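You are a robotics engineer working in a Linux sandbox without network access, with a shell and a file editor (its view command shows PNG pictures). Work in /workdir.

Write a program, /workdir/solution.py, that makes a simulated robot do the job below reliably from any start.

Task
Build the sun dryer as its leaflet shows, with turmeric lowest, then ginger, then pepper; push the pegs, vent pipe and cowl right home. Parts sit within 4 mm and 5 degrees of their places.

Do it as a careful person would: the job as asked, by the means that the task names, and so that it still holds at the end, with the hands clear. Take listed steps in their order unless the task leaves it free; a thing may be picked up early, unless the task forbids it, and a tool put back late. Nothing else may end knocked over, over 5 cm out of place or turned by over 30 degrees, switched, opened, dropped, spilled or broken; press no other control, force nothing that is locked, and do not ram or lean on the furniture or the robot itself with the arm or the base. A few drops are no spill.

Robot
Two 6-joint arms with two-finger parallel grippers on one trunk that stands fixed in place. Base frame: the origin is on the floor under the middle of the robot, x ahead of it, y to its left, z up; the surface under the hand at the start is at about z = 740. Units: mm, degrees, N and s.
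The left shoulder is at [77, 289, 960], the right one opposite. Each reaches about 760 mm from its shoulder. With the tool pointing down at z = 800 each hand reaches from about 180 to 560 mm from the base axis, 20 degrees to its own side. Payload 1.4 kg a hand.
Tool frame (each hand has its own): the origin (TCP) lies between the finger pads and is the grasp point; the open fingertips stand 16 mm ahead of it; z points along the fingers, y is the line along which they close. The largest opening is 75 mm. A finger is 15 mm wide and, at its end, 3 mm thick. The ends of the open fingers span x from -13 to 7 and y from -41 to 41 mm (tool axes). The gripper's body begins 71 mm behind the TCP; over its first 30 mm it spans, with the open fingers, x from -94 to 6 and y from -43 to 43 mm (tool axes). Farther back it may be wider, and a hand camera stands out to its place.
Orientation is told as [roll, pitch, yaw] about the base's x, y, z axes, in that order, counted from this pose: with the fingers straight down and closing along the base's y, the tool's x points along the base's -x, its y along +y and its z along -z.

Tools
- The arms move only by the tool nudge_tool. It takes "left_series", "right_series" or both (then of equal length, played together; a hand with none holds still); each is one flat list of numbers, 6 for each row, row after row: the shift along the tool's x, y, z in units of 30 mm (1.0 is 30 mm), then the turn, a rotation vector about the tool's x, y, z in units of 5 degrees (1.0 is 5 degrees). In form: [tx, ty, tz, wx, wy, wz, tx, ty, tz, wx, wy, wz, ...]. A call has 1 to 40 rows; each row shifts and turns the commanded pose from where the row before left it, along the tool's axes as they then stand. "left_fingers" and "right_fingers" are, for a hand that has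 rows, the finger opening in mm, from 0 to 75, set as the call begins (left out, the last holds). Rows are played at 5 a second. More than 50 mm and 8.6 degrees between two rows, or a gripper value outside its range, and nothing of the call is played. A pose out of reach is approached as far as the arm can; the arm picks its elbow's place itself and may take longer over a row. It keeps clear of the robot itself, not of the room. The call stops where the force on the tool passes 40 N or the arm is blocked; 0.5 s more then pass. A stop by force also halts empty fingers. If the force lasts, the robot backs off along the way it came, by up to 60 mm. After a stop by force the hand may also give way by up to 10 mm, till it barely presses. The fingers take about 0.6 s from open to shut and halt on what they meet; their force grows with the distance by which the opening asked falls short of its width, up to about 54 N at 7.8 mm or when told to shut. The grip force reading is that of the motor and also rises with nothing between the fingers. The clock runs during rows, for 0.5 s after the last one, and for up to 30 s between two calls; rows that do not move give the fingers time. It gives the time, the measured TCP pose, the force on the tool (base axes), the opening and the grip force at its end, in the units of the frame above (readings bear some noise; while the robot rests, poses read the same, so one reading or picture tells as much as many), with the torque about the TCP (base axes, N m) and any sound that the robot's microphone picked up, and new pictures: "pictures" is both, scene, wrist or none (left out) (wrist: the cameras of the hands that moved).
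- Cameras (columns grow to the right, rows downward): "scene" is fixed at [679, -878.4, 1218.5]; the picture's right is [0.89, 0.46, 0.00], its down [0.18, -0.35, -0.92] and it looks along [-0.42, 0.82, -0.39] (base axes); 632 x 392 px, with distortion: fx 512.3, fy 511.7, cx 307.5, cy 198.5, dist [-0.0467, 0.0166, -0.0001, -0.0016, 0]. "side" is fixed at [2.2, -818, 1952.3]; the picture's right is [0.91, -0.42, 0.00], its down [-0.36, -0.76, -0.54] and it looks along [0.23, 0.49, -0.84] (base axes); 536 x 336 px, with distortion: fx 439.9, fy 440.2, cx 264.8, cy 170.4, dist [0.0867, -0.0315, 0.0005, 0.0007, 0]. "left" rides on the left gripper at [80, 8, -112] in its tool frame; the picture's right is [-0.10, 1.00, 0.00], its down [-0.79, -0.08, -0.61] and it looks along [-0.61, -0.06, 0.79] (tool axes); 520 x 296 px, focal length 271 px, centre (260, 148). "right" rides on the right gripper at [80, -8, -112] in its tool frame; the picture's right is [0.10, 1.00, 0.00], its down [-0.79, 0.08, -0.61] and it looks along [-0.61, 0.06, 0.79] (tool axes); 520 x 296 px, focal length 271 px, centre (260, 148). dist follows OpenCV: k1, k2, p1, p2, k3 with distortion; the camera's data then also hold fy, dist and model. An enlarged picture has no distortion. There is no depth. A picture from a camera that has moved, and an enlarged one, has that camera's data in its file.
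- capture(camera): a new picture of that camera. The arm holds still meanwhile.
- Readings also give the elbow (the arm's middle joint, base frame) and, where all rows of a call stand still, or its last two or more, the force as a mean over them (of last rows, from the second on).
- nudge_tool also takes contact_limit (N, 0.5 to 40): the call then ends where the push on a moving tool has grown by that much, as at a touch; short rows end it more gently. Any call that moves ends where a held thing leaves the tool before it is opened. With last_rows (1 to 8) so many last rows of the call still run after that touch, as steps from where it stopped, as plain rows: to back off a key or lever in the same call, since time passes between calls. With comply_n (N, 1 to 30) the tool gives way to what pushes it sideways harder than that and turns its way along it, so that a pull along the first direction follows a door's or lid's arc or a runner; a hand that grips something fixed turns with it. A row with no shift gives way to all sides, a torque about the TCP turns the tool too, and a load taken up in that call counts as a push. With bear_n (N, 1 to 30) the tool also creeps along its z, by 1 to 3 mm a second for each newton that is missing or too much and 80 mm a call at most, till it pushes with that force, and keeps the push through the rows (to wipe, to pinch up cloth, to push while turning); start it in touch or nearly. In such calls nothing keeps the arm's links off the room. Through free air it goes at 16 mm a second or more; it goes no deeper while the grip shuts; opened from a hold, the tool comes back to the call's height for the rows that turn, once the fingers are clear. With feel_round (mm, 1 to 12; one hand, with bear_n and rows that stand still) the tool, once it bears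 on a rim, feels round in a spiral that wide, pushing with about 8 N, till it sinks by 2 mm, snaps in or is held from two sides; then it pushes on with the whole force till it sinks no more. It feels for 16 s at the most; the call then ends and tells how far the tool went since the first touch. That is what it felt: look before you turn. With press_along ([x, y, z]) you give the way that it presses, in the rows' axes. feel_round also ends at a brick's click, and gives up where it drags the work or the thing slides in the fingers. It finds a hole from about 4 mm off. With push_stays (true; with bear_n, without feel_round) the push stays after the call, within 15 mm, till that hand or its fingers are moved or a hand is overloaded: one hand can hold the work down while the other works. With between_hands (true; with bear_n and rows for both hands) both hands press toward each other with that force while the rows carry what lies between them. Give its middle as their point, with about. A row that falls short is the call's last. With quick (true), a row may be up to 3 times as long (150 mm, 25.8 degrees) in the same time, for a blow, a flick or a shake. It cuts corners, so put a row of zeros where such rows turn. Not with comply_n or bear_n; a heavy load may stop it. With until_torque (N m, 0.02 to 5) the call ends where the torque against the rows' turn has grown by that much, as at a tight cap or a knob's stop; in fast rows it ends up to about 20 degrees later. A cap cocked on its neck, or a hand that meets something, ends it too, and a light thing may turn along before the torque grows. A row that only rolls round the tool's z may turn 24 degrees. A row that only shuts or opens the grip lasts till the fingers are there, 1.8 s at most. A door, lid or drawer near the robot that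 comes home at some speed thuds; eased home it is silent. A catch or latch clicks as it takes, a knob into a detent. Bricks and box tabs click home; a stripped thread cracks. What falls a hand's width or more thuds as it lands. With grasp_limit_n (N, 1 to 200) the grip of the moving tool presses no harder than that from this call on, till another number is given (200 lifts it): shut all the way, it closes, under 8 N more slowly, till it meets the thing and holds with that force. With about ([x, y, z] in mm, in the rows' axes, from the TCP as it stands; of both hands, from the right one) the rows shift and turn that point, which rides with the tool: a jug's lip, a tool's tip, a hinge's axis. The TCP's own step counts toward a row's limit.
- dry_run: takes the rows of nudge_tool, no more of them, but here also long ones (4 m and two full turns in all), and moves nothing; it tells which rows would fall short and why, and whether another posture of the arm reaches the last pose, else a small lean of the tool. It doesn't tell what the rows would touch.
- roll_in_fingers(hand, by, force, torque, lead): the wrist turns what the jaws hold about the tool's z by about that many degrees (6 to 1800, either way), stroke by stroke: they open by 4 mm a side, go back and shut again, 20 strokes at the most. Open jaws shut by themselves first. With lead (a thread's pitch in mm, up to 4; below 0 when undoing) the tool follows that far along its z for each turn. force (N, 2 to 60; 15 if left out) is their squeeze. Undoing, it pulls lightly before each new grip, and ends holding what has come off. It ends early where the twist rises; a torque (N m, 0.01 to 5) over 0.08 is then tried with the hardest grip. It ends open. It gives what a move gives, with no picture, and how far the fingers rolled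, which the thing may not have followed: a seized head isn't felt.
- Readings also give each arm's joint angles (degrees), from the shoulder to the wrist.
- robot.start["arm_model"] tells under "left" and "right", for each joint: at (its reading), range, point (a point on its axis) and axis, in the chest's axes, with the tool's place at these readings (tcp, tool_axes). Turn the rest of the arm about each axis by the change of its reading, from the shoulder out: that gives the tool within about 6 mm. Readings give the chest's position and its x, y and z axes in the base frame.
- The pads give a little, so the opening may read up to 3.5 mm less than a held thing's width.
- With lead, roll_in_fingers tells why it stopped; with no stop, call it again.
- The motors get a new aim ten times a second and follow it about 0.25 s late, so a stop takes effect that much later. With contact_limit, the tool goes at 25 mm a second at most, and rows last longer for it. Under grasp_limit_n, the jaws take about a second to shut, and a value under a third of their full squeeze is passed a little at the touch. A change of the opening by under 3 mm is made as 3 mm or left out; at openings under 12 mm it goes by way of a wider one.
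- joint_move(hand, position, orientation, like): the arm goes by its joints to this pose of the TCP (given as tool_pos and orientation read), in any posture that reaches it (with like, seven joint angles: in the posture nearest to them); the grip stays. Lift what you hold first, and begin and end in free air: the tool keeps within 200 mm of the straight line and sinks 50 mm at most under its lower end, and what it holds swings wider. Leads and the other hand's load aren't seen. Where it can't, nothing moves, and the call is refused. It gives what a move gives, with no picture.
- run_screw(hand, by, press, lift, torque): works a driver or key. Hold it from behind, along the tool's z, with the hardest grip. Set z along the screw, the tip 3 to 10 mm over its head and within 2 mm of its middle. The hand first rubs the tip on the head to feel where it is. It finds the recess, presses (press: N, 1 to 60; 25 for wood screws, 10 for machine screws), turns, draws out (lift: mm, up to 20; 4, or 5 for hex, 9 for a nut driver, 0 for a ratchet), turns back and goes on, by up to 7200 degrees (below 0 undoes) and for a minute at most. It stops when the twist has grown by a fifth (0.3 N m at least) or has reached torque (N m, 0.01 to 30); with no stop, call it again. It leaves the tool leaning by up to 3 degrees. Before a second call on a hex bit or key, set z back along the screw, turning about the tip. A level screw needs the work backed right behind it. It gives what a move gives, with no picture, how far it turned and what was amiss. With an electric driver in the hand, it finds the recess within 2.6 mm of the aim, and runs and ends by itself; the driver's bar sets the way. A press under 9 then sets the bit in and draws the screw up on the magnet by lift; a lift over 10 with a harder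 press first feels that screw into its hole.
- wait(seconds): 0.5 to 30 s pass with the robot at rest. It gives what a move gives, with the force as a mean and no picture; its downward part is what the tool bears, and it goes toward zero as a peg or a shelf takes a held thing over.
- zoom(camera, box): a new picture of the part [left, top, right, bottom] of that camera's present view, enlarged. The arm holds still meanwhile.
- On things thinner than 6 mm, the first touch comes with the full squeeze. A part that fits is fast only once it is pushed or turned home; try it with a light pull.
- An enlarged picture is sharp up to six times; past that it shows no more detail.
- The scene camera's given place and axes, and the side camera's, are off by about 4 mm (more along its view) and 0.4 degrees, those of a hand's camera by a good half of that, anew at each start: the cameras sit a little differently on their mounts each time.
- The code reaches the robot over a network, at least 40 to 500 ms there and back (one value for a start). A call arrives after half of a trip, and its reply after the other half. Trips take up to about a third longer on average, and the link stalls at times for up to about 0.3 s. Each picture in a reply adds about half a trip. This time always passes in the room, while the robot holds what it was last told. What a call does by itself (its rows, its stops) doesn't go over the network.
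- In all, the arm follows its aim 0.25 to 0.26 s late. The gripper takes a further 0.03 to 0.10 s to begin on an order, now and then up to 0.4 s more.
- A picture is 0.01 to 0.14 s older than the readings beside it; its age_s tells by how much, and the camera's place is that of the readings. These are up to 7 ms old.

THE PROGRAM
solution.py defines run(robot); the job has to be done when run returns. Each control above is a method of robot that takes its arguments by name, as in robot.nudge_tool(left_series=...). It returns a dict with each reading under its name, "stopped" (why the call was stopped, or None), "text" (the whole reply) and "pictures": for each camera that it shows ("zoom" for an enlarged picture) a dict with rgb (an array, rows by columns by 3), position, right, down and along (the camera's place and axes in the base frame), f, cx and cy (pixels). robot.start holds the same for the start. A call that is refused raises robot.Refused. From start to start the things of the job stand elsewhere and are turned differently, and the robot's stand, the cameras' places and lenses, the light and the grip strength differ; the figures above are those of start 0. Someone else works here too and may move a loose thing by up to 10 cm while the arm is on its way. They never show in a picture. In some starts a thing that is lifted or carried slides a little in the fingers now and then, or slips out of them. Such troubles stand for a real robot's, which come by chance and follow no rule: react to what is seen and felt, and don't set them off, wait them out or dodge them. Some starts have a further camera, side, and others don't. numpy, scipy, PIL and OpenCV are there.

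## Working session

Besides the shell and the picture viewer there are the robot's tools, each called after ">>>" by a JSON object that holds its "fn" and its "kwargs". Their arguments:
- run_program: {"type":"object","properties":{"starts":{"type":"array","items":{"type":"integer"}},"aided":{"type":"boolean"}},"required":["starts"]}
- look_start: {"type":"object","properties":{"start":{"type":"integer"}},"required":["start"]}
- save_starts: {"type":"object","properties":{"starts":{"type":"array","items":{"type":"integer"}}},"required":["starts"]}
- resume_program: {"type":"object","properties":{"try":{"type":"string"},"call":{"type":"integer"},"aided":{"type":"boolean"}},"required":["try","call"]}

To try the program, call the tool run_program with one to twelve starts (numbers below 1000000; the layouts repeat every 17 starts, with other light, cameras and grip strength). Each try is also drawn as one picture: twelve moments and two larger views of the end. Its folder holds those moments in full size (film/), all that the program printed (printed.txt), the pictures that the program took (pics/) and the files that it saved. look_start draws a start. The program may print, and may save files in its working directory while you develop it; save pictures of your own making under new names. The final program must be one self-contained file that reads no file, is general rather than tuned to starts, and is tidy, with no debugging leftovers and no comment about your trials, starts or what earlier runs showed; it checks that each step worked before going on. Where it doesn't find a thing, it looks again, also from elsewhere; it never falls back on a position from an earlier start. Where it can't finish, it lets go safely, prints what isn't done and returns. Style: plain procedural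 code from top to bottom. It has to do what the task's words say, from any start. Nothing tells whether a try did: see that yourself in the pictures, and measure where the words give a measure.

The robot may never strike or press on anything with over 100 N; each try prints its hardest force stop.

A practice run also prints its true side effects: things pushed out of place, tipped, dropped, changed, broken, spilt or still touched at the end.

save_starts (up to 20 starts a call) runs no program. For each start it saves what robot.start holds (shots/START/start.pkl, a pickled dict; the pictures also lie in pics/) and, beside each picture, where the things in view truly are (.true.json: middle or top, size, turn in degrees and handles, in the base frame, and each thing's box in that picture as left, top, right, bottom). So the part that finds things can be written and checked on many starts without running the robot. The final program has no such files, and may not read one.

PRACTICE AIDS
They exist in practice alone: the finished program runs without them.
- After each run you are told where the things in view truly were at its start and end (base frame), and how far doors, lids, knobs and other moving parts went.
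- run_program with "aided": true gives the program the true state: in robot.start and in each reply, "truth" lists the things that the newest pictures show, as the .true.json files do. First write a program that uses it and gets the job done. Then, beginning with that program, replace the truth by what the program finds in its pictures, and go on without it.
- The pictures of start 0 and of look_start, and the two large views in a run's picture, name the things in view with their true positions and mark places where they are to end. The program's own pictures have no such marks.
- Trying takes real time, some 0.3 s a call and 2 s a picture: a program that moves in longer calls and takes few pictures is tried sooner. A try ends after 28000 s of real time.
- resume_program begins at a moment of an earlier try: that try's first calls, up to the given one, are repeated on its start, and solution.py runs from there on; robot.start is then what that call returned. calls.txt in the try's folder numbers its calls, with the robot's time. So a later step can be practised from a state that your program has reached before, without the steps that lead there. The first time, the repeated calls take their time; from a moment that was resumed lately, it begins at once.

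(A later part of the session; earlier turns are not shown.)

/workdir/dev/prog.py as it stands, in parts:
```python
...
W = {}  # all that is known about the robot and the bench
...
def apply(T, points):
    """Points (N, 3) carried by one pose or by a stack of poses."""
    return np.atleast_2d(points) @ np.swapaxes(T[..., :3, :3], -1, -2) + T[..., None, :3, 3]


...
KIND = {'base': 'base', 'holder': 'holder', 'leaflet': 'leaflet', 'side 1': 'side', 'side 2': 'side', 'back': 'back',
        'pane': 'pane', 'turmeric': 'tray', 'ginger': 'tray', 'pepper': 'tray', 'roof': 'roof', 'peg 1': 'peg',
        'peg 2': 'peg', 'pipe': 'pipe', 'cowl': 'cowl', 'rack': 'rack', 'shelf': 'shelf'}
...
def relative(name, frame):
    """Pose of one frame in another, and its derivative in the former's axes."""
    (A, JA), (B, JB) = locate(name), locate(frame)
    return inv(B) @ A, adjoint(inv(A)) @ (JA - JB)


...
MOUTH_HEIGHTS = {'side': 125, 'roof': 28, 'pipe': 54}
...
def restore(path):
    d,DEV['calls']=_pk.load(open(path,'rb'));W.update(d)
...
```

```bash
cd /workdir; cat src/20_models.py src/40_vision.py
```

```text
# ---------------------------------------------------------------- solid models

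COLOURS = {'table': (175, 175, 165), 'slate': (75, 74, 80), 'pine': (215, 172, 115), 'teak': (170, 105, 60),
           'black': (42, 42, 44), 'peg': (95, 48, 42), 'metal': (175, 175, 175), 'hole': (35, 28, 24),
           'spice': (105, 100, 90), 'robot': (50, 48, 46), 'paper': (205, 195, 180)}
MATERIALS = list(COLOURS)
MIRRORING = [MATERIALS.index('metal'), MATERIALS.index('table')]  # edges between these are faint and go either way
LOG_COLOURS = np.log(np.array(list(COLOURS.values()), float) + 20)


def box(x0, x1, y0, y1, z0, z1):
    return np.array([(x, y, z) for x in (x0, x1) for y in (y0, y1) for z in (z0, z1)], float)


def prism(outline, low, high, axis):
    return np.array([np.insert(np.array(p, float), axis, w) for w in (low, high) for p in outline])


def lathe(*profile):
    angles = np.arange(32) * np.pi / 16
    return np.array([(r * np.cos(a), r * np.sin(a), z) for r, z in profile for a in angles])


def mirrored(solids, axis):
    flip = np.where(np.arange(3) == axis, -1.0, 1.0)
    return solids + [(material, corners * flip) for material, corners in solids]


def make_model(solids, boxes=(), kg=0.0, turns=1):
    """solids are convex (material, corners); boxes (limits, then the radius of upright edges) serve collision checks.

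    turns is the model's symmetry about z: 1, 2, or 0 for a round thing."""
    planes, owner, edges, corners = [], [], [], []
    for index, (_, points) in enumerate(solids):
        hull = ConvexHull(points)
        face = (np.abs(hull.equations[:, None] - hull.equations).max(2) < 1e-5).argmax(1)
        for triangle, own, neighbours in zip(hull.simplices + len(corners), face, face[hull.neighbors]):
            edges += [np.delete(triangle, k) for k in range(3) if own < neighbours[k]]
        planes += list(hull.equations[np.unique(face)])
        owner += [index] * len(np.unique(face))
        corners += list(points)
    corners = np.array(corners)
    middle = (corners.min(0) + corners.max(0)) / 2
    boxes = np.array([(*limits, 0)[:7] for limits in boxes], float)
    return dict(solids=solids, planes=np.array(planes), owner=np.array(owner), edges=np.array(edges), corners=corners,
                first=np.searchsorted(owner, np.arange(len(solids))), middle=middle, kg=kg, turns=turns,
                materials=np.array([MATERIALS.index(material) for material, _ in solids]),
                radius=np.linalg.norm(corners - middle, axis=1).max(), boxes=boxes)


def base_model():
    end = ('pine', prism([(70.6, 20), (79, 20), (79, 40), (73, 40), (70.6, 36)], 72, 88.5, 0))
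    slot = [('pine', prism([(88.5, 20), (98, 20), (98, 40), (90.9, 40), (88.5, 36)], -79, 79, 1)),
            ('pine', prism([(62, 20), (71.5, 20), (71.5, 36), (69.1, 40), (62, 40)], -48, 48, 1))] + mirrored([end], 1)
    return make_model([('slate', box(-119.5, 119.5, -84.5, 84.5, 0, 19.6))] + mirrored(slot, 0),
                      [(-120, 120, -85, 85, 0, 20), (62, 98, -79, 79, 20, 40), (-98, -62, -79, 79, 20, 40)], 2.0, 2)


def side_model():
    """The board lies about x = 0, with its runners toward +x."""
    solids = [('teak', box(-8, 1, -70, 70, 0, 125)), ('teak', box(1, 8, -54.2, 54.2, 0, 125)),
              ('teak', np.vstack([box(-8, 8, -18, 18, 125, 155.5), box(-5, 5, -15, 15, 159, 160)])),
              ('hole', box(-8.05, 8.05, -4, 4, 140, 148))] + mirrored([('teak', box(1, 8, 61.8, 70, 0, 125))], 1)
    for z in RUNNERS:
        solids.append(('pine', prism([(-52, z - 5), (52, z - 5), (52, z - 3), (46, z), (-46, z), (-52, z - 3)], 8, 18, 0)))
    return make_model(solids, [(-8, 8, -70, 70, 0, 125), (-8, 8, -18, 18, 125, 160)]
                      + [(8, 18, -52, 52, z - 5, z) for z in RUNNERS], 0.21)


def panel_model(glazed):
    edge = [(75, 0), (78, 4), (78, 120), (75, 124)]
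    if glazed:
        solids = mirrored([('pine', prism(edge + [(66, 124), (66, 0)], -3, 3, 1))], 0)
        solids += [('pine', box(-66, 66, -3, 3, 0, 12)), ('pine', box(-66, 66, -3, 3, 112, 124))]
    else:
        solids = [('black', prism(edge + [(-x, z) for x, z in edge], -3, 3, 1))]
    return make_model(solids, [(-78, 78, -3, 3, 0, 124)], 0.08, 2)


def tray_model():
    end = ('pine', prism([(62.5, -49), (67.5, -49), (70.5, -42), (70.5, 42), (67.5, 49), (62.5, 49)], 0, 18, 2))
    solids = mirrored([end], 0) + mirrored([('pine', box(-62.5, 62.5, 42.4, 49, 0, 18))], 1)
    boxes = [(-70.5, 70.5, -49, 49, 0, 6), (-70.5, 70.5, -49, -42.4, 0, 18), (-70.5, 70.5, 42.4, 49, 0, 18),
             (-70.5, -62.5, -49, 49, 0, 18), (62.5, 70.5, -49, 49, 0, 18)]
    return make_model(solids + [('spice', box(-62.5, 62.5, -42.4, 42.4, 0, 3))], boxes, 0.06, 2)


def roof_model():
    end = [('teak', box(88.8, 115, -62, 62, 0, 12)), ('teak', box(62, 71.2, -62, 62, 0, 12))]
    end += mirrored([('teak', box(71.2, 88.8, 18.8, 62, 0, 12))], 1)
    solids = mirrored(end, 0) + mirrored([('teak', box(-115, 115, 62, 80, 0, 12))], 1)
    solids += [('teak', box(-22, 22, -62, 62, 0, 12)), ('metal', lathe((19, 12), (19, 28))),
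               ('hole', lathe((14, 27), (14, 28.05)))]
    return make_model(solids, [(-115, 115, -80, 80, 0, 12), (-19, 19, -19, 19, 12, 28, 19)], 0.28, 2)


def peg_model():
    """The axis is x, with the tip toward +x and the underside of the head at x = 0."""
    shaft = np.vstack([box(-0.2, 22.1, -3.35, 3.35, -3.35, 3.35), box(29.1, 29.2, -1.8, 1.8, -1.8, 1.8)])
    return make_model([('peg', box(-17.8, -0.2, -6.8, 6.8, -6.8, 6.8)), ('peg', shaft)],
                      [(-18, 0, -7, 7, -7, 7), (0, 29, -3.5, 3.5, -3.5, 3.5)], 0.005)


def pipe_model():
    """The axis is z, with the narrow end at z = 0."""
    solids = [('black', lathe((14.6, 13.9), (14.6, 53.2), (13.9, 54))), ('black', lathe((10.4, 0), (12, 3.6), (12, 13.9))),
              ('hole', lathe((8.9, -0.05), (8.9, 1))), ('hole', lathe((11.5, 53), (11.5, 54.05)))]
    return make_model(solids, [(-14.6, 14.6, -14.6, 14.6, 0, 54, 14.6)], 0.02, 0)


def cowl_model():
    solids = [('metal', lathe((24, 13), (24, 21), (1.6, 29.1))), ('metal', lathe((18.4, 0), (18.4, 10.2))),
              ('hole', lathe((15, 10), (15, 13)))]
    return make_model(solids, [(-24, 24, -24, 24, 13, 23, 24), (-18.5, 18.5, -18.5, 18.5, 0, 29, 18.5)], 0.03, 0)


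def holder_model():
    solids = [('pine', box(-110, 110, -70, 70, 0, 12))]
    for x, gap in ((-85, 9), (-25, 9), (35, 4), (85, 4)):
        solids += [('pine', box(x + gap, x + gap + 8, -60, 60, 12, 32)), ('pine', box(x - gap - 8, x - gap, -60, 60, 12, 32))]
    return make_model(solids, [(-110, 110, -70, 70, 0, 32)])


def leaflet_model():
    """x runs up the sheet and z out of its face. Of the print, only the dryer's view from above is drawn."""
    solids = [('paper', box(4, 301, -210, 210, -3, 0)), ('teak', box(16, 85, -169, -73, 0, 0.05))]
    solids += [('paper', box(24, 76, y - 16, y, 0, 0.1)) for y in (-96, -130)]
    return make_model(solids, [(0, 304, -212, 212, -120, 0)])


def hand_model(gap):
    g = gap / 2
    blade = np.array([(x, g + y, z) for z, front, thick in ((16, -5, 3), (-37, -45, 20), (-59, -45, 27))
                      for x in (front, 7) for y in (0, thick)], float)
    heel = prism([(-45, -37), (-93, -54), (-93, -59), (-45, -59)], g, g + 27, 1)
    return make_model(mirrored([('robot', blade), ('robot', heel)], 1) + [('robot', box(-96, 8, -50 - g / 2, 50 + g / 2, -90, -59))])


RUNNERS = (30, 62, 94)
SHELF = shift(160, 0, 859)  # the front edge of the robot's own shelf, on which its arms stand
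MODELS = {'base': base_model(), 'side': side_model(), 'back': panel_model(False), 'pane': panel_model(True),
          'tray': tray_model(), 'roof': roof_model(), 'peg': peg_model(), 'pipe': pipe_model(), 'cowl': cowl_model(),
          'holder': holder_model(), 'leaflet': leaflet_model(),
          'shelf': make_model([('robot', box(-245, 0, -433, 433, -65, 0))], [(-245, 1.5, -435, 435, -66, 1)])}
TRAYS = ('turmeric', 'ginger', 'pepper')
KIND = {'base': 'base', 'holder': 'holder', 'leaflet': 'leaflet', 'side 1': 'side', 'side 2': 'side', 'back': 'back',
        'pane': 'pane', 'turmeric': 'tray', 'ginger': 'tray', 'pepper': 'tray', 'roof': 'roof', 'peg 1': 'peg',
        'peg 2': 'peg', 'pipe': 'pipe', 'cowl': 'cowl', 'rack': 'rack', 'shelf': 'shelf'}
IN_HOLDER = {'side 1': shift(-85, 0, 12), 'side 2': shift(-25, 0, 12) @ turn('z', 180),
             'back': shift(35, 0, 12) @ turn('z', 90), 'pane': shift(85, 0, 12) @ turn('z', 90)}
MODELS['rack'] = make_model(MODELS['holder']['solids'] + [
    (material, apply(T, corners)) for name, T in IN_HOLDER.items() for material, corners in MODELS[KIND[name]]['solids']])
# How each thing can rest on the bench, the usual way first.
REST_POSES = {kind: [np.eye(4)] for kind in MODELS}
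REST_POSES.update(peg=[shift(-5.5, 0, 7)], leaflet=[turn('y', -62)],
                  pipe=[shift(27, 0, 14.6) @ turn('y', -90), np.eye(4), shift(z=54) @ turn('y', 180)])


def model_of(name):
    return MODELS[KIND[name]]


def lookalikes(name, T):
    """A pose and, for things whose ends or faces are hard to tell apart from afar, the same turned round."""
    turned = {'pipe': shift(z=54) @ turn('x', 180), 'peg': shift(11) @ turn('z', 180), 'side': turn('z', 180)}
    return [T, T @ turned[KIND[name]]] if KIND[name] in turned else [T]
# ---------------------------------------------------------------- fitting models to pictures

LIGHT_AND_HUE = np.array([[0.33, 0.34, 0.33], [1.0, 0.0, -1.0]], np.float32).T
HAND_MODELS = {}


def make_picture(camera, data):
    """A picture without distortion, with the state of the arms when it was taken."""
    rgb = np.ascontiguousarray(data['rgb'])
    if 'dist' in data:
        K = np.array([[data['f'], 0, data['cx'] - 0.5], [0, data['fy'], data['cy'] - 0.5], [0, 0, 1]])
        square = K.copy()
        square[1, 1] = data['f']
        rgb = cv2.undistort(rgb, K, np.asarray(data['dist'], float), None, square)
    return dict(camera=camera, eye='eye ' + camera, rgb=rgb, f=data['f'], cx=data['cx'], cy=data['cy'],
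                size=rgb.shape[1::-1], state=dict(W['state']))


def layer(picture, key):
    """Filtered versions of a picture; only those of the last one used are kept."""
    if W.get('layers', {}).get('of') is not picture:
        smooth = cv2.GaussianBlur(picture['rgb'].astype(np.float32), (0, 0), 0.6)
        W['layers'] = {'of': picture, 'smooth': smooth, 'log': np.log(smooth + 20)}
    layers = W['layers']
    if key not in layers:
        blurred = cv2.GaussianBlur(layers['log'] @ LIGHT_AND_HUE, (0, 0), key)
        slopes = np.dstack([cv2.Sobel(blurred, -1, 1, 0), cv2.Sobel(blurred, -1, 0, 1)]) * (key + 0.4) * 0.31
        layers[key] = slopes
    return layers[key]


def sample(image, uv, method=cv2.INTER_LINEAR, border=cv2.BORDER_CONSTANT):
    uv = uv.astype(np.float32)
    return cv2.remap(image, uv[..., 0], uv[..., 1], method, borderMode=border)


def project(lens, points):
    return points[..., :2] / np.maximum(points[..., 2:], 1) * lens['f'] + (lens['cx'] - 0.5, lens['cy'] - 0.5)


def rays_through(lens, uv):
    return np.column_stack([(uv - (lens['cx'] - 0.5, lens['cy'] - 0.5)) / lens['f'], np.ones(len(uv))])


def within(lens, uv, margin):
    return (uv > margin).all(-1) & (uv < np.subtract(lens['size'], margin + 1)).all(-1)


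def cast(solids, rays, shrink=0.0, faces=True):
    """Depth, material and normal where rays from the origin meet a list of (model, pose)."""
    depth, material, normal = np.full(len(rays), np.inf), np.zeros(len(rays), int), np.zeros((len(rays), 3))
    unit = rays / np.linalg.norm(rays, axis=1)[:, None]
    for model, T in solids:
        middle = apply(T, model['middle'])[0]
        near = np.flatnonzero(middle @ middle - np.maximum(unit @ middle, 0) ** 2 < model['radius'] ** 2)
        if not len(near):
            continue
        normals = model['planes'][:, :3] @ T[:3, :3].T
        heights = (normals @ T[:3, 3] - model['planes'][:, 3] - shrink).astype(np.float32)
        slopes = rays[near].astype(np.float32) @ normals.T.astype(np.float32) + np.float32(1e-12)
        cuts = heights / slopes
        entries = np.where(slopes < 0, cuts, -np.inf)
        entry = np.maximum.reduceat(entries, model['first'], 1)
        entry[(entry > np.minimum.reduceat(np.where(slopes > 0, cuts, np.inf), model['first'], 1)) | (entry <= 0)] = np.inf
        solid, hit = entry.argmin(1), entry.min(1)
        first = hit < depth[near]
        depth[near[first]] = hit[first]
        if faces:
            material[near[first]] = model['materials'][solid[first]]
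            normal[near[first]] = normals[np.where(model['owner'] == solid[first, None], entries[first], -np.inf).argmax(1)]
    return depth, material, normal


def stage(camera, leave_out=()):
    """All that may hide something from a camera, in the camera's frame."""
    to_camera = inv(pose('eye ' + camera))
    solids = [(model_of(name), to_camera @ pose(name)) for name in W['things'] if name not in leave_out]
    balls = []
    for hand in HANDS:
        gap = round(W['state'][hand]['gap'])
        if gap not in HAND_MODELS:
            HAND_MODELS[gap] = hand_model(gap)
        solids.append((HAND_MODELS[gap], to_camera @ pose(hand)))
        if hand != camera:
            centres, radii = arm_balls(hand, true_joints(hand))
            balls.append(np.column_stack([apply(to_camera, centres), radii]))
    return dict(solids=solids, balls=np.vstack(balls), up=to_camera[:3, 2], to_camera=to_camera)


def behind_balls(points, balls):
    distance = np.linalg.norm(points, axis=1)
    along = np.clip(points @ balls[:, :3].T / distance[:, None], 0, distance[:, None])
    return ((balls[:, :3] ** 2).sum(1) - 2 * along * (points @ balls[:, :3].T) / distance[:, None] + along ** 2
            < balls[:, 3] ** 2).any(1)


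def in_sight(points, solids, balls):
    depth = cast(solids, points / points[:, 2:], 0.04, False)[0]
    return (depth > points[:, 2] - 0.02) & ~behind_balls(points, balls)


def subset(samples, keep):
    return {key: values[keep] for key, values in samples.items()}


def edge_samples(lens, model, T, scene, count=450):
    """Points along those edges of a model that should show, with the step in colour expected across them."""
    corners = apply(T, model['corners'])
    edges = model['edges'][(corners[model['edges'], 2] > 15).all(1)]
    a, b = project(lens, corners[edges[:, 0]]), project(lens, corners[edges[:, 1]])
    length = np.linalg.norm(b - a, axis=1)
    pitch = np.clip(np.minimum(length, 500).sum() / count / 3, 2.5, 9)
    number = np.where(length > 1, np.clip(np.round(length / pitch), 1, 150), 0).astype(int)
    edge = np.repeat(np.arange(len(edges)), number)
    part = ((np.arange(len(edge)) - np.repeat(np.cumsum(number) - number, number) + 0.5) / number[edge])[:, None]
    points = model['corners'][edges[edge, 0]] * (1 - part) + model['corners'][edges[edge, 1]] * part
    direction = (b - a)[edge] / length[edge, None]
    samples = dict(point=points, uv=project(lens, apply(T, points)), normal=direction[:, ::-1] * (-1, 1),
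                   weight=np.minimum(length[edge] / number[edge] / min(pitch, 4), 1))
    samples = subset(samples, within(lens, samples['uv'], 3))
    solids = scene['solids'] + [(model, T)]
    samples = subset(samples, in_sight(apply(T, samples['point']), solids, scene['balls']))
    sides = []
    for offset in (-0.8, 0.8):
        rays = rays_through(lens, samples['uv'] + offset * samples['normal'])
        depth, material, normal = cast(solids, rays)
        normal[np.isinf(depth)] = scene['up']
        light = 0.55 + 0.45 * np.maximum(normal @ scene['up'], -0.2)
        sides.append((rays * np.minimum(depth, 1e4)[:, None], material, normal, LOG_COLOURS[material] + np.log(light)[:, None]))
    (point0, material0, normal0, colour0), (point1, material1, normal1, colour1) = sides
    samples['shiny'] = np.isin(material0, MIRRORING) & np.isin(material1, MIRRORING)
    samples['step'] = np.where(samples['shiny'][:, None], 0.3, colour1 - colour0)
    gap = np.abs(((point1 - point0) * normal0).sum(1))
    samples['worth'] = samples['weight'] * np.clip(np.linalg.norm(samples['step'], axis=1), 0.1, 0.6) / 0.6
    return subset(samples, (material0 != material1) | ((normal0 * normal1).sum(1) < 0.9) | (gap > 4))


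def sample_slopes(lens, samples, T):
    """How far each sample moves across its edge (px) for a twist of the model."""
    points, normal = apply(T, samples['point']), samples['normal']
    g = lens['f'] / points[:, 2:] * np.column_stack([normal, -(normal * points[:, :2]).sum(1) / points[:, 2]]) @ T[:3, :3]
    return np.hstack([g, np.cross(samples['point'], g)])


def nearby_edges(picture, samples, reach):
    """For each sample, the offsets of the picture's edges across it and how well each suits the expected step."""
    offsets = np.arange(-reach - 1, reach + 1.01, 0.5)
    across = samples['uv'][:, None] + offsets[:, None] * samples['normal'][:, None]
    along = (samples['normal'][:, ::-1] * (1, -1))[:, None]
    colours = sum(sample(layer(picture, 'smooth'), across + k * along, cv2.INTER_CUBIC, cv2.BORDER_REPLICATE)
                  for k in (-1.3, 0, 1.3)) / 3
    steps = colours[:, 2:] - colours[:, :-2]
    size = np.linalg.norm(steps, axis=2)
    before, here, after = size[:, :-2], size[:, 1:-1], size[:, 2:]
    place = offsets[2:-2] + 0.25 * (before - after) / np.minimum(before - 2 * here + after, -1e-6)
    steps = (steps / (colours[:, 1:-1] + 20))[:, 1:-1]
    strength, expected = np.linalg.norm(steps, axis=2), np.linalg.norm(samples['step'], axis=1)[:, None]
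    likeness = (steps * samples['step'][:, None]).sum(2) / (strength * expected + 1e-6)
    sure = np.clip(expected / 0.5, 0, 1) * ~samples['shiny'][:, None]
    suits = strength ** 2 / (strength ** 2 + (0.03 + 0.06 * sure) ** 2) * (1 - 0.85 * sure * (1 - np.clip(0.3 + likeness, 0, 1)))
    suits *= (here > before) & (here >= after)
    best = np.argsort(-suits, 1)[:, :4]
    return np.take_along_axis(place, best, 1), np.take_along_axis(suits, best, 1)


def agreement(picture, samples, poses, blur):
    """How well the picture's slopes, blurred, agree with the samples, for each of many poses."""
    slopes = sample(layer(picture, blur), project(picture, apply(poses, samples['point'])))
    expected = samples['step'] @ LIGHT_AND_HUE
    expected /= np.linalg.norm(expected, axis=1)[:, None] + 0.1
    expected = np.hstack([expected * samples['normal'][:, :1], expected * samples['normal'][:, 1:]]).astype(np.float32)
    steps = np.einsum('hnc,nc->hn', slopes, expected) / 0.3
    return np.tanh(np.where(samples['shiny'], 4 * np.abs(steps), steps)) @ samples['worth'] / samples['worth'].sum()


def search_poses(picture, samples, T, cov):
    """A few poses within the covariance that suit the picture, found from coarse to fine."""
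    samples = subset(samples, RNG.permutation(len(samples['uv']))[:200])
    J = sample_slopes(picture, samples, T)
    metric, info = J.T @ J / len(J), np.linalg.inv(cov)
    width = np.sqrt(np.trace(metric @ cov))
    tries = RNG.standard_normal((int(np.clip(60 * width, 300, 1500)), 6)) @ np.linalg.cholesky(cov).T
    tries[0] = 0
    for blur in [b for b in (8, 8, 5, 5, 3, 3, 2, 2, 1.2, 1.2) if b < max(0.6 * width, 1.3)]:
        score = agreement(picture, samples, T @ from_twist(tries), blur) - 0.004 * ((tries @ info) * tries).sum(1)
        tries, best = tries[np.argsort(-score)[:200]], []
        while len(tries) and len(best) < 15:
            best.append(tries[0])
            tries = tries[(((tries - best[-1]) @ metric) * (tries - best[-1])).sum(1) > blur ** 2 / 2]
        best = np.array(best)
        steps = RNG.standard_normal((300, 6)) @ np.linalg.cholesky(np.linalg.inv(info + 4 * metric / blur ** 2)).T
        tries = np.vstack([best, best[(len(best) * RNG.random(300) ** 2).astype(int)] + steps])
    return T @ from_twist(best[:2])


def refine(picture, samples, T, expected, cov, widths):
    """Moves a pose until its edges lie on the picture's. Gives the pose, the share that matches and the normal equations."""
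    samples = dict(samples, uv=project(picture, apply(T, samples['point'])))
    place, suits = nearby_edges(picture, samples, int(2 * widths[0] + 1))
    J, prior, x = sample_slopes(picture, samples, T), np.linalg.inv(cov), np.zeros(6)
    home = prior @ to_twist(inv(T) @ expected)
    for width in widths:
        share = suits * np.exp(-0.5 * ((place - (J @ x)[:, None]) / width) ** 2)
        total = share.sum(1)
        weight = samples['weight'] * total / (total + 0.15) / max(width, 1.0) ** 2
        info, pull = (J.T * weight) @ J, J.T @ (weight * (share * place).sum(1) / (total + 1e-12))
        x = np.linalg.solve(info + prior, pull + home)
    match = np.minimum(share.max(1) / 0.5, 1) @ samples['worth'] / samples['worth'].sum()
    return dict(pose=T @ from_twist(x), match=match, info=info, pull=pull - info @ x, worth=samples['worth'].sum())


def fit_model(picture, model, T, cov, scene, least=12):
    """The best fit of a model near a pose in the camera, or None where too little of it shows."""
    samples = edge_samples(picture, model, T, scene)
    if samples['worth'].sum() < least:
        return None
    J = sample_slopes(picture, samples, T)
    width = np.sqrt(np.trace(J.T @ J @ cov) / len(J))
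    starts = [T] + (list(search_poses(picture, samples, T, cov)) if width > 1.5 else [])
    fits = [refine(picture, samples, start, T, cov, (1.6, 1.4, 1.2, 1.0, 0.9, 0.8)) for start in starts]
    fit = max(fits, key=lambda f: f['match'])
    if np.abs(J @ to_twist(inv(T) @ fit['pose'])).max() > 2.5:
        samples = edge_samples(picture, model, fit['pose'], scene)
        if samples['worth'].sum() < least:
            return None
    return dict(refine(picture, samples, fit['pose'], T, cov, (1.0, 0.8, 0.7, 0.7, 0.7)), width=width)


def fit_thing(picture, name, least=12):
    T, G = relative(name, picture['eye'])
    cov = G @ W['P'] @ G.T + without_spin(name, spread(0.25, 0.05))
    return fit_model(picture, model_of(name), T, cov, stage(picture['camera'], [name]), least)


def accept(picture, name, fit):
    """Hands a fit to the filter, allowing for the errors of the model itself."""
    T = fit['pose']
    sight = T[:3, :3].T @ T[:3, 3]
    floor = spread(0.15, 0.07)
    floor[:3, :3] += np.outer(sight, sight) * (0.15 / model_of(name)['radius']) ** 2
    fuse(name, picture['eye'], T, fit['info'], fit['pull'], floor)
```

```bash
cd /workdir/dev; cat tools.py | head -40; cat > t_side.py <<'E'
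import sys,glob,pickle
from prog import *
import prog
np.set_printoptions(precision=2,suppress=True,linewidth=170)
for d in sys.argv[1:]:
  for f in sorted(glob.glob(f'/workdir/runs/{d}/ck_*'))[-14:]:
    restore(f)
    o=[]
    for n in ('side 1','side 2','roof'):
        if n in W['seated']:
            o.append((apply(relative(n,'base')[0],(0,0,MOUTH_HEIGHTS[KIND[n]]))[0]-apply(W['seated'][n],(0,0,MOUTH_HEIGHTS[KIND[n]]))[0]))
    print(f.split('/')[-1][:22].ljust(22),*o)
E
python3 t_side.py 045_start241
```

```text
import os
os.environ['OPENBLAS_NUM_THREADS']='1'
import sys,pickle,json,glob,time
sys.path.insert(0,'/workdir/dev')
import prog
from prog import *
from PIL import Image
np.set_printoptions(precision=2,suppress=True,linewidth=170)
NAME={'slate dryer base':'base','dryer side':'side','black back panel':'back','turmeric tray':'turmeric','ginger tray':'ginger','pepper tray':'pepper','framed front pane':'pane','glazed dryer roof':'roof','roof peg':'peg','black vent pipe':'pipe','vent cowl':'cowl','panel holder':'holder','sun dryer leaflet':'leaflet'}
def tpose(t):
    n=NAME[t['name']];c=t['centre'];T=shift(c[0],c[1],t['foot_top_z'][0])@turn('z',t['yaw'])
    if n=='side': return T@shift(-5)
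    if n=='leaflet': return T@turn('z',90)@shift(-96.5)@REST_POSES[n][0]
    return T@REST_POSES[KIND.get(n,n)][0]
def layout(s):
    th={}
    for f in sorted(glob.glob(f'/workdir/shots/{s%17}/pics/*.true.json')):
        for t in json.load(open(f))['things']:
            if t['name'] in NAME: th[(t['name'],tuple(t['centre']))]=t
    out={}
    for t in sorted(th.values(),key=lambda t:-t['centre'][1]):
        n=NAME[t['name']]
        if n in('side','peg'): n+=' 2' if n+' 1' in out else ' 1'
        out[n]=tpose(t)
    if 'holder' not in out: out['holder']=out['side 1']@inv(IN_HOLDER['side 1'])
    return out
def start_of(s): return pickle.load(open(f'/workdir/shots/{s}/start.pkl','rb'))
def set_truth(s,mm=.4,deg=.3):
    for n,T in layout(s).items():
        put(n,None,T,level_spread(n,T,mm,deg));W['things'].append(n)
def overlay(pic,names=None,scale=2,gamma=1):
    img=cv2.resize(pic['rgb'],None,fx=scale,fy=scale,interpolation=cv2.INTER_CUBIC)
    if gamma!=1: img=(255*(img/255.)**gamma).astype(np.uint8)
    for n in names or W['things']:
        S=edge_samples(pic,model_of(n),relative(n,pic['eye'])[0],stage(pic['camera'],[n]))
        for u,nn in zip(S['uv'],S['normal']):
            t=np.array([nn[1],-nn[0]])*.7
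            a,b=[tuple(int(round(v)) for v in (((u+w*t)+.5)*scale-.5)*16) for w in(-1,1)]
            cv2.line(img,a,b,(0,255,0),1,cv2.LINE_AA,4)
    return img
ck_0534_hoverpeg1.pkl  [ 0.57 -0.15  0.34] [-0.26 -0.03  0.47] [ 0.45 -0.31  0.24]
ck_0556_pinchpeg1.pkl  [ 0.59 -0.15  0.36] [ 0.46 -0.02  0.44] [ 0.5  -0.31  0.3 ]
ck_0566_peg2.pkl       [ 0.87 -0.05  0.46] [0.41 0.08 0.48] [ 0.52 -0.3   0.3 ]
ck_0592_hoverpeg2.pkl  [1.38 0.92 0.66] [0.67 0.06 0.67] [ 0.76 -0.55  0.34]
ck_0619_pinchpeg2.pkl  [0.83 0.16 0.68] [2.66 0.7  0.68] [ 0.75 -0.41  0.34]
ck_0638_pinchpeg2.pkl  [1.12 0.09 0.64] [2.62 0.67 0.68] [ 0.75 -0.44  0.38]
ck_0663_pinchpeg1.pkl  [1.04 0.1  0.67] [2.66 0.7  0.68] [ 0.69 -0.39  0.42]
ck_0685_pinchpeg1.pkl  [1.14 0.15 0.66] [2.81 0.88 0.72] [ 0.69 -0.21  0.48]
ck_0705_pinchpeg1.pkl  [1.19 0.18 0.66] [2.9  0.94 0.75] [ 0.75 -0.13  0.5 ]
ck_0725_pinchpeg1.pkl  [1.27 0.22 0.63] [3.03 1.05 0.77] [ 0.76 -0.03  0.51]
ck_0743_pinchpeg1.pkl  [1.32 0.25 0.6 ] [2.43 0.8  0.89] [0.85 0.04 0.52]
ck_0762_pinchpeg1.pkl  [1.36 0.27 0.59] [2.48 0.84 0.91] [0.91 0.09 0.53]
ck_0784_pinchpeg1.pkl  [1.4  0.28 0.58] [2.53 0.88 0.92] [0.96 0.13 0.54]
ck_0797_end.pkl        [1.45 0.3  0.56] [2.58 0.92 0.94] [0.99 0.17 0.55]
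```

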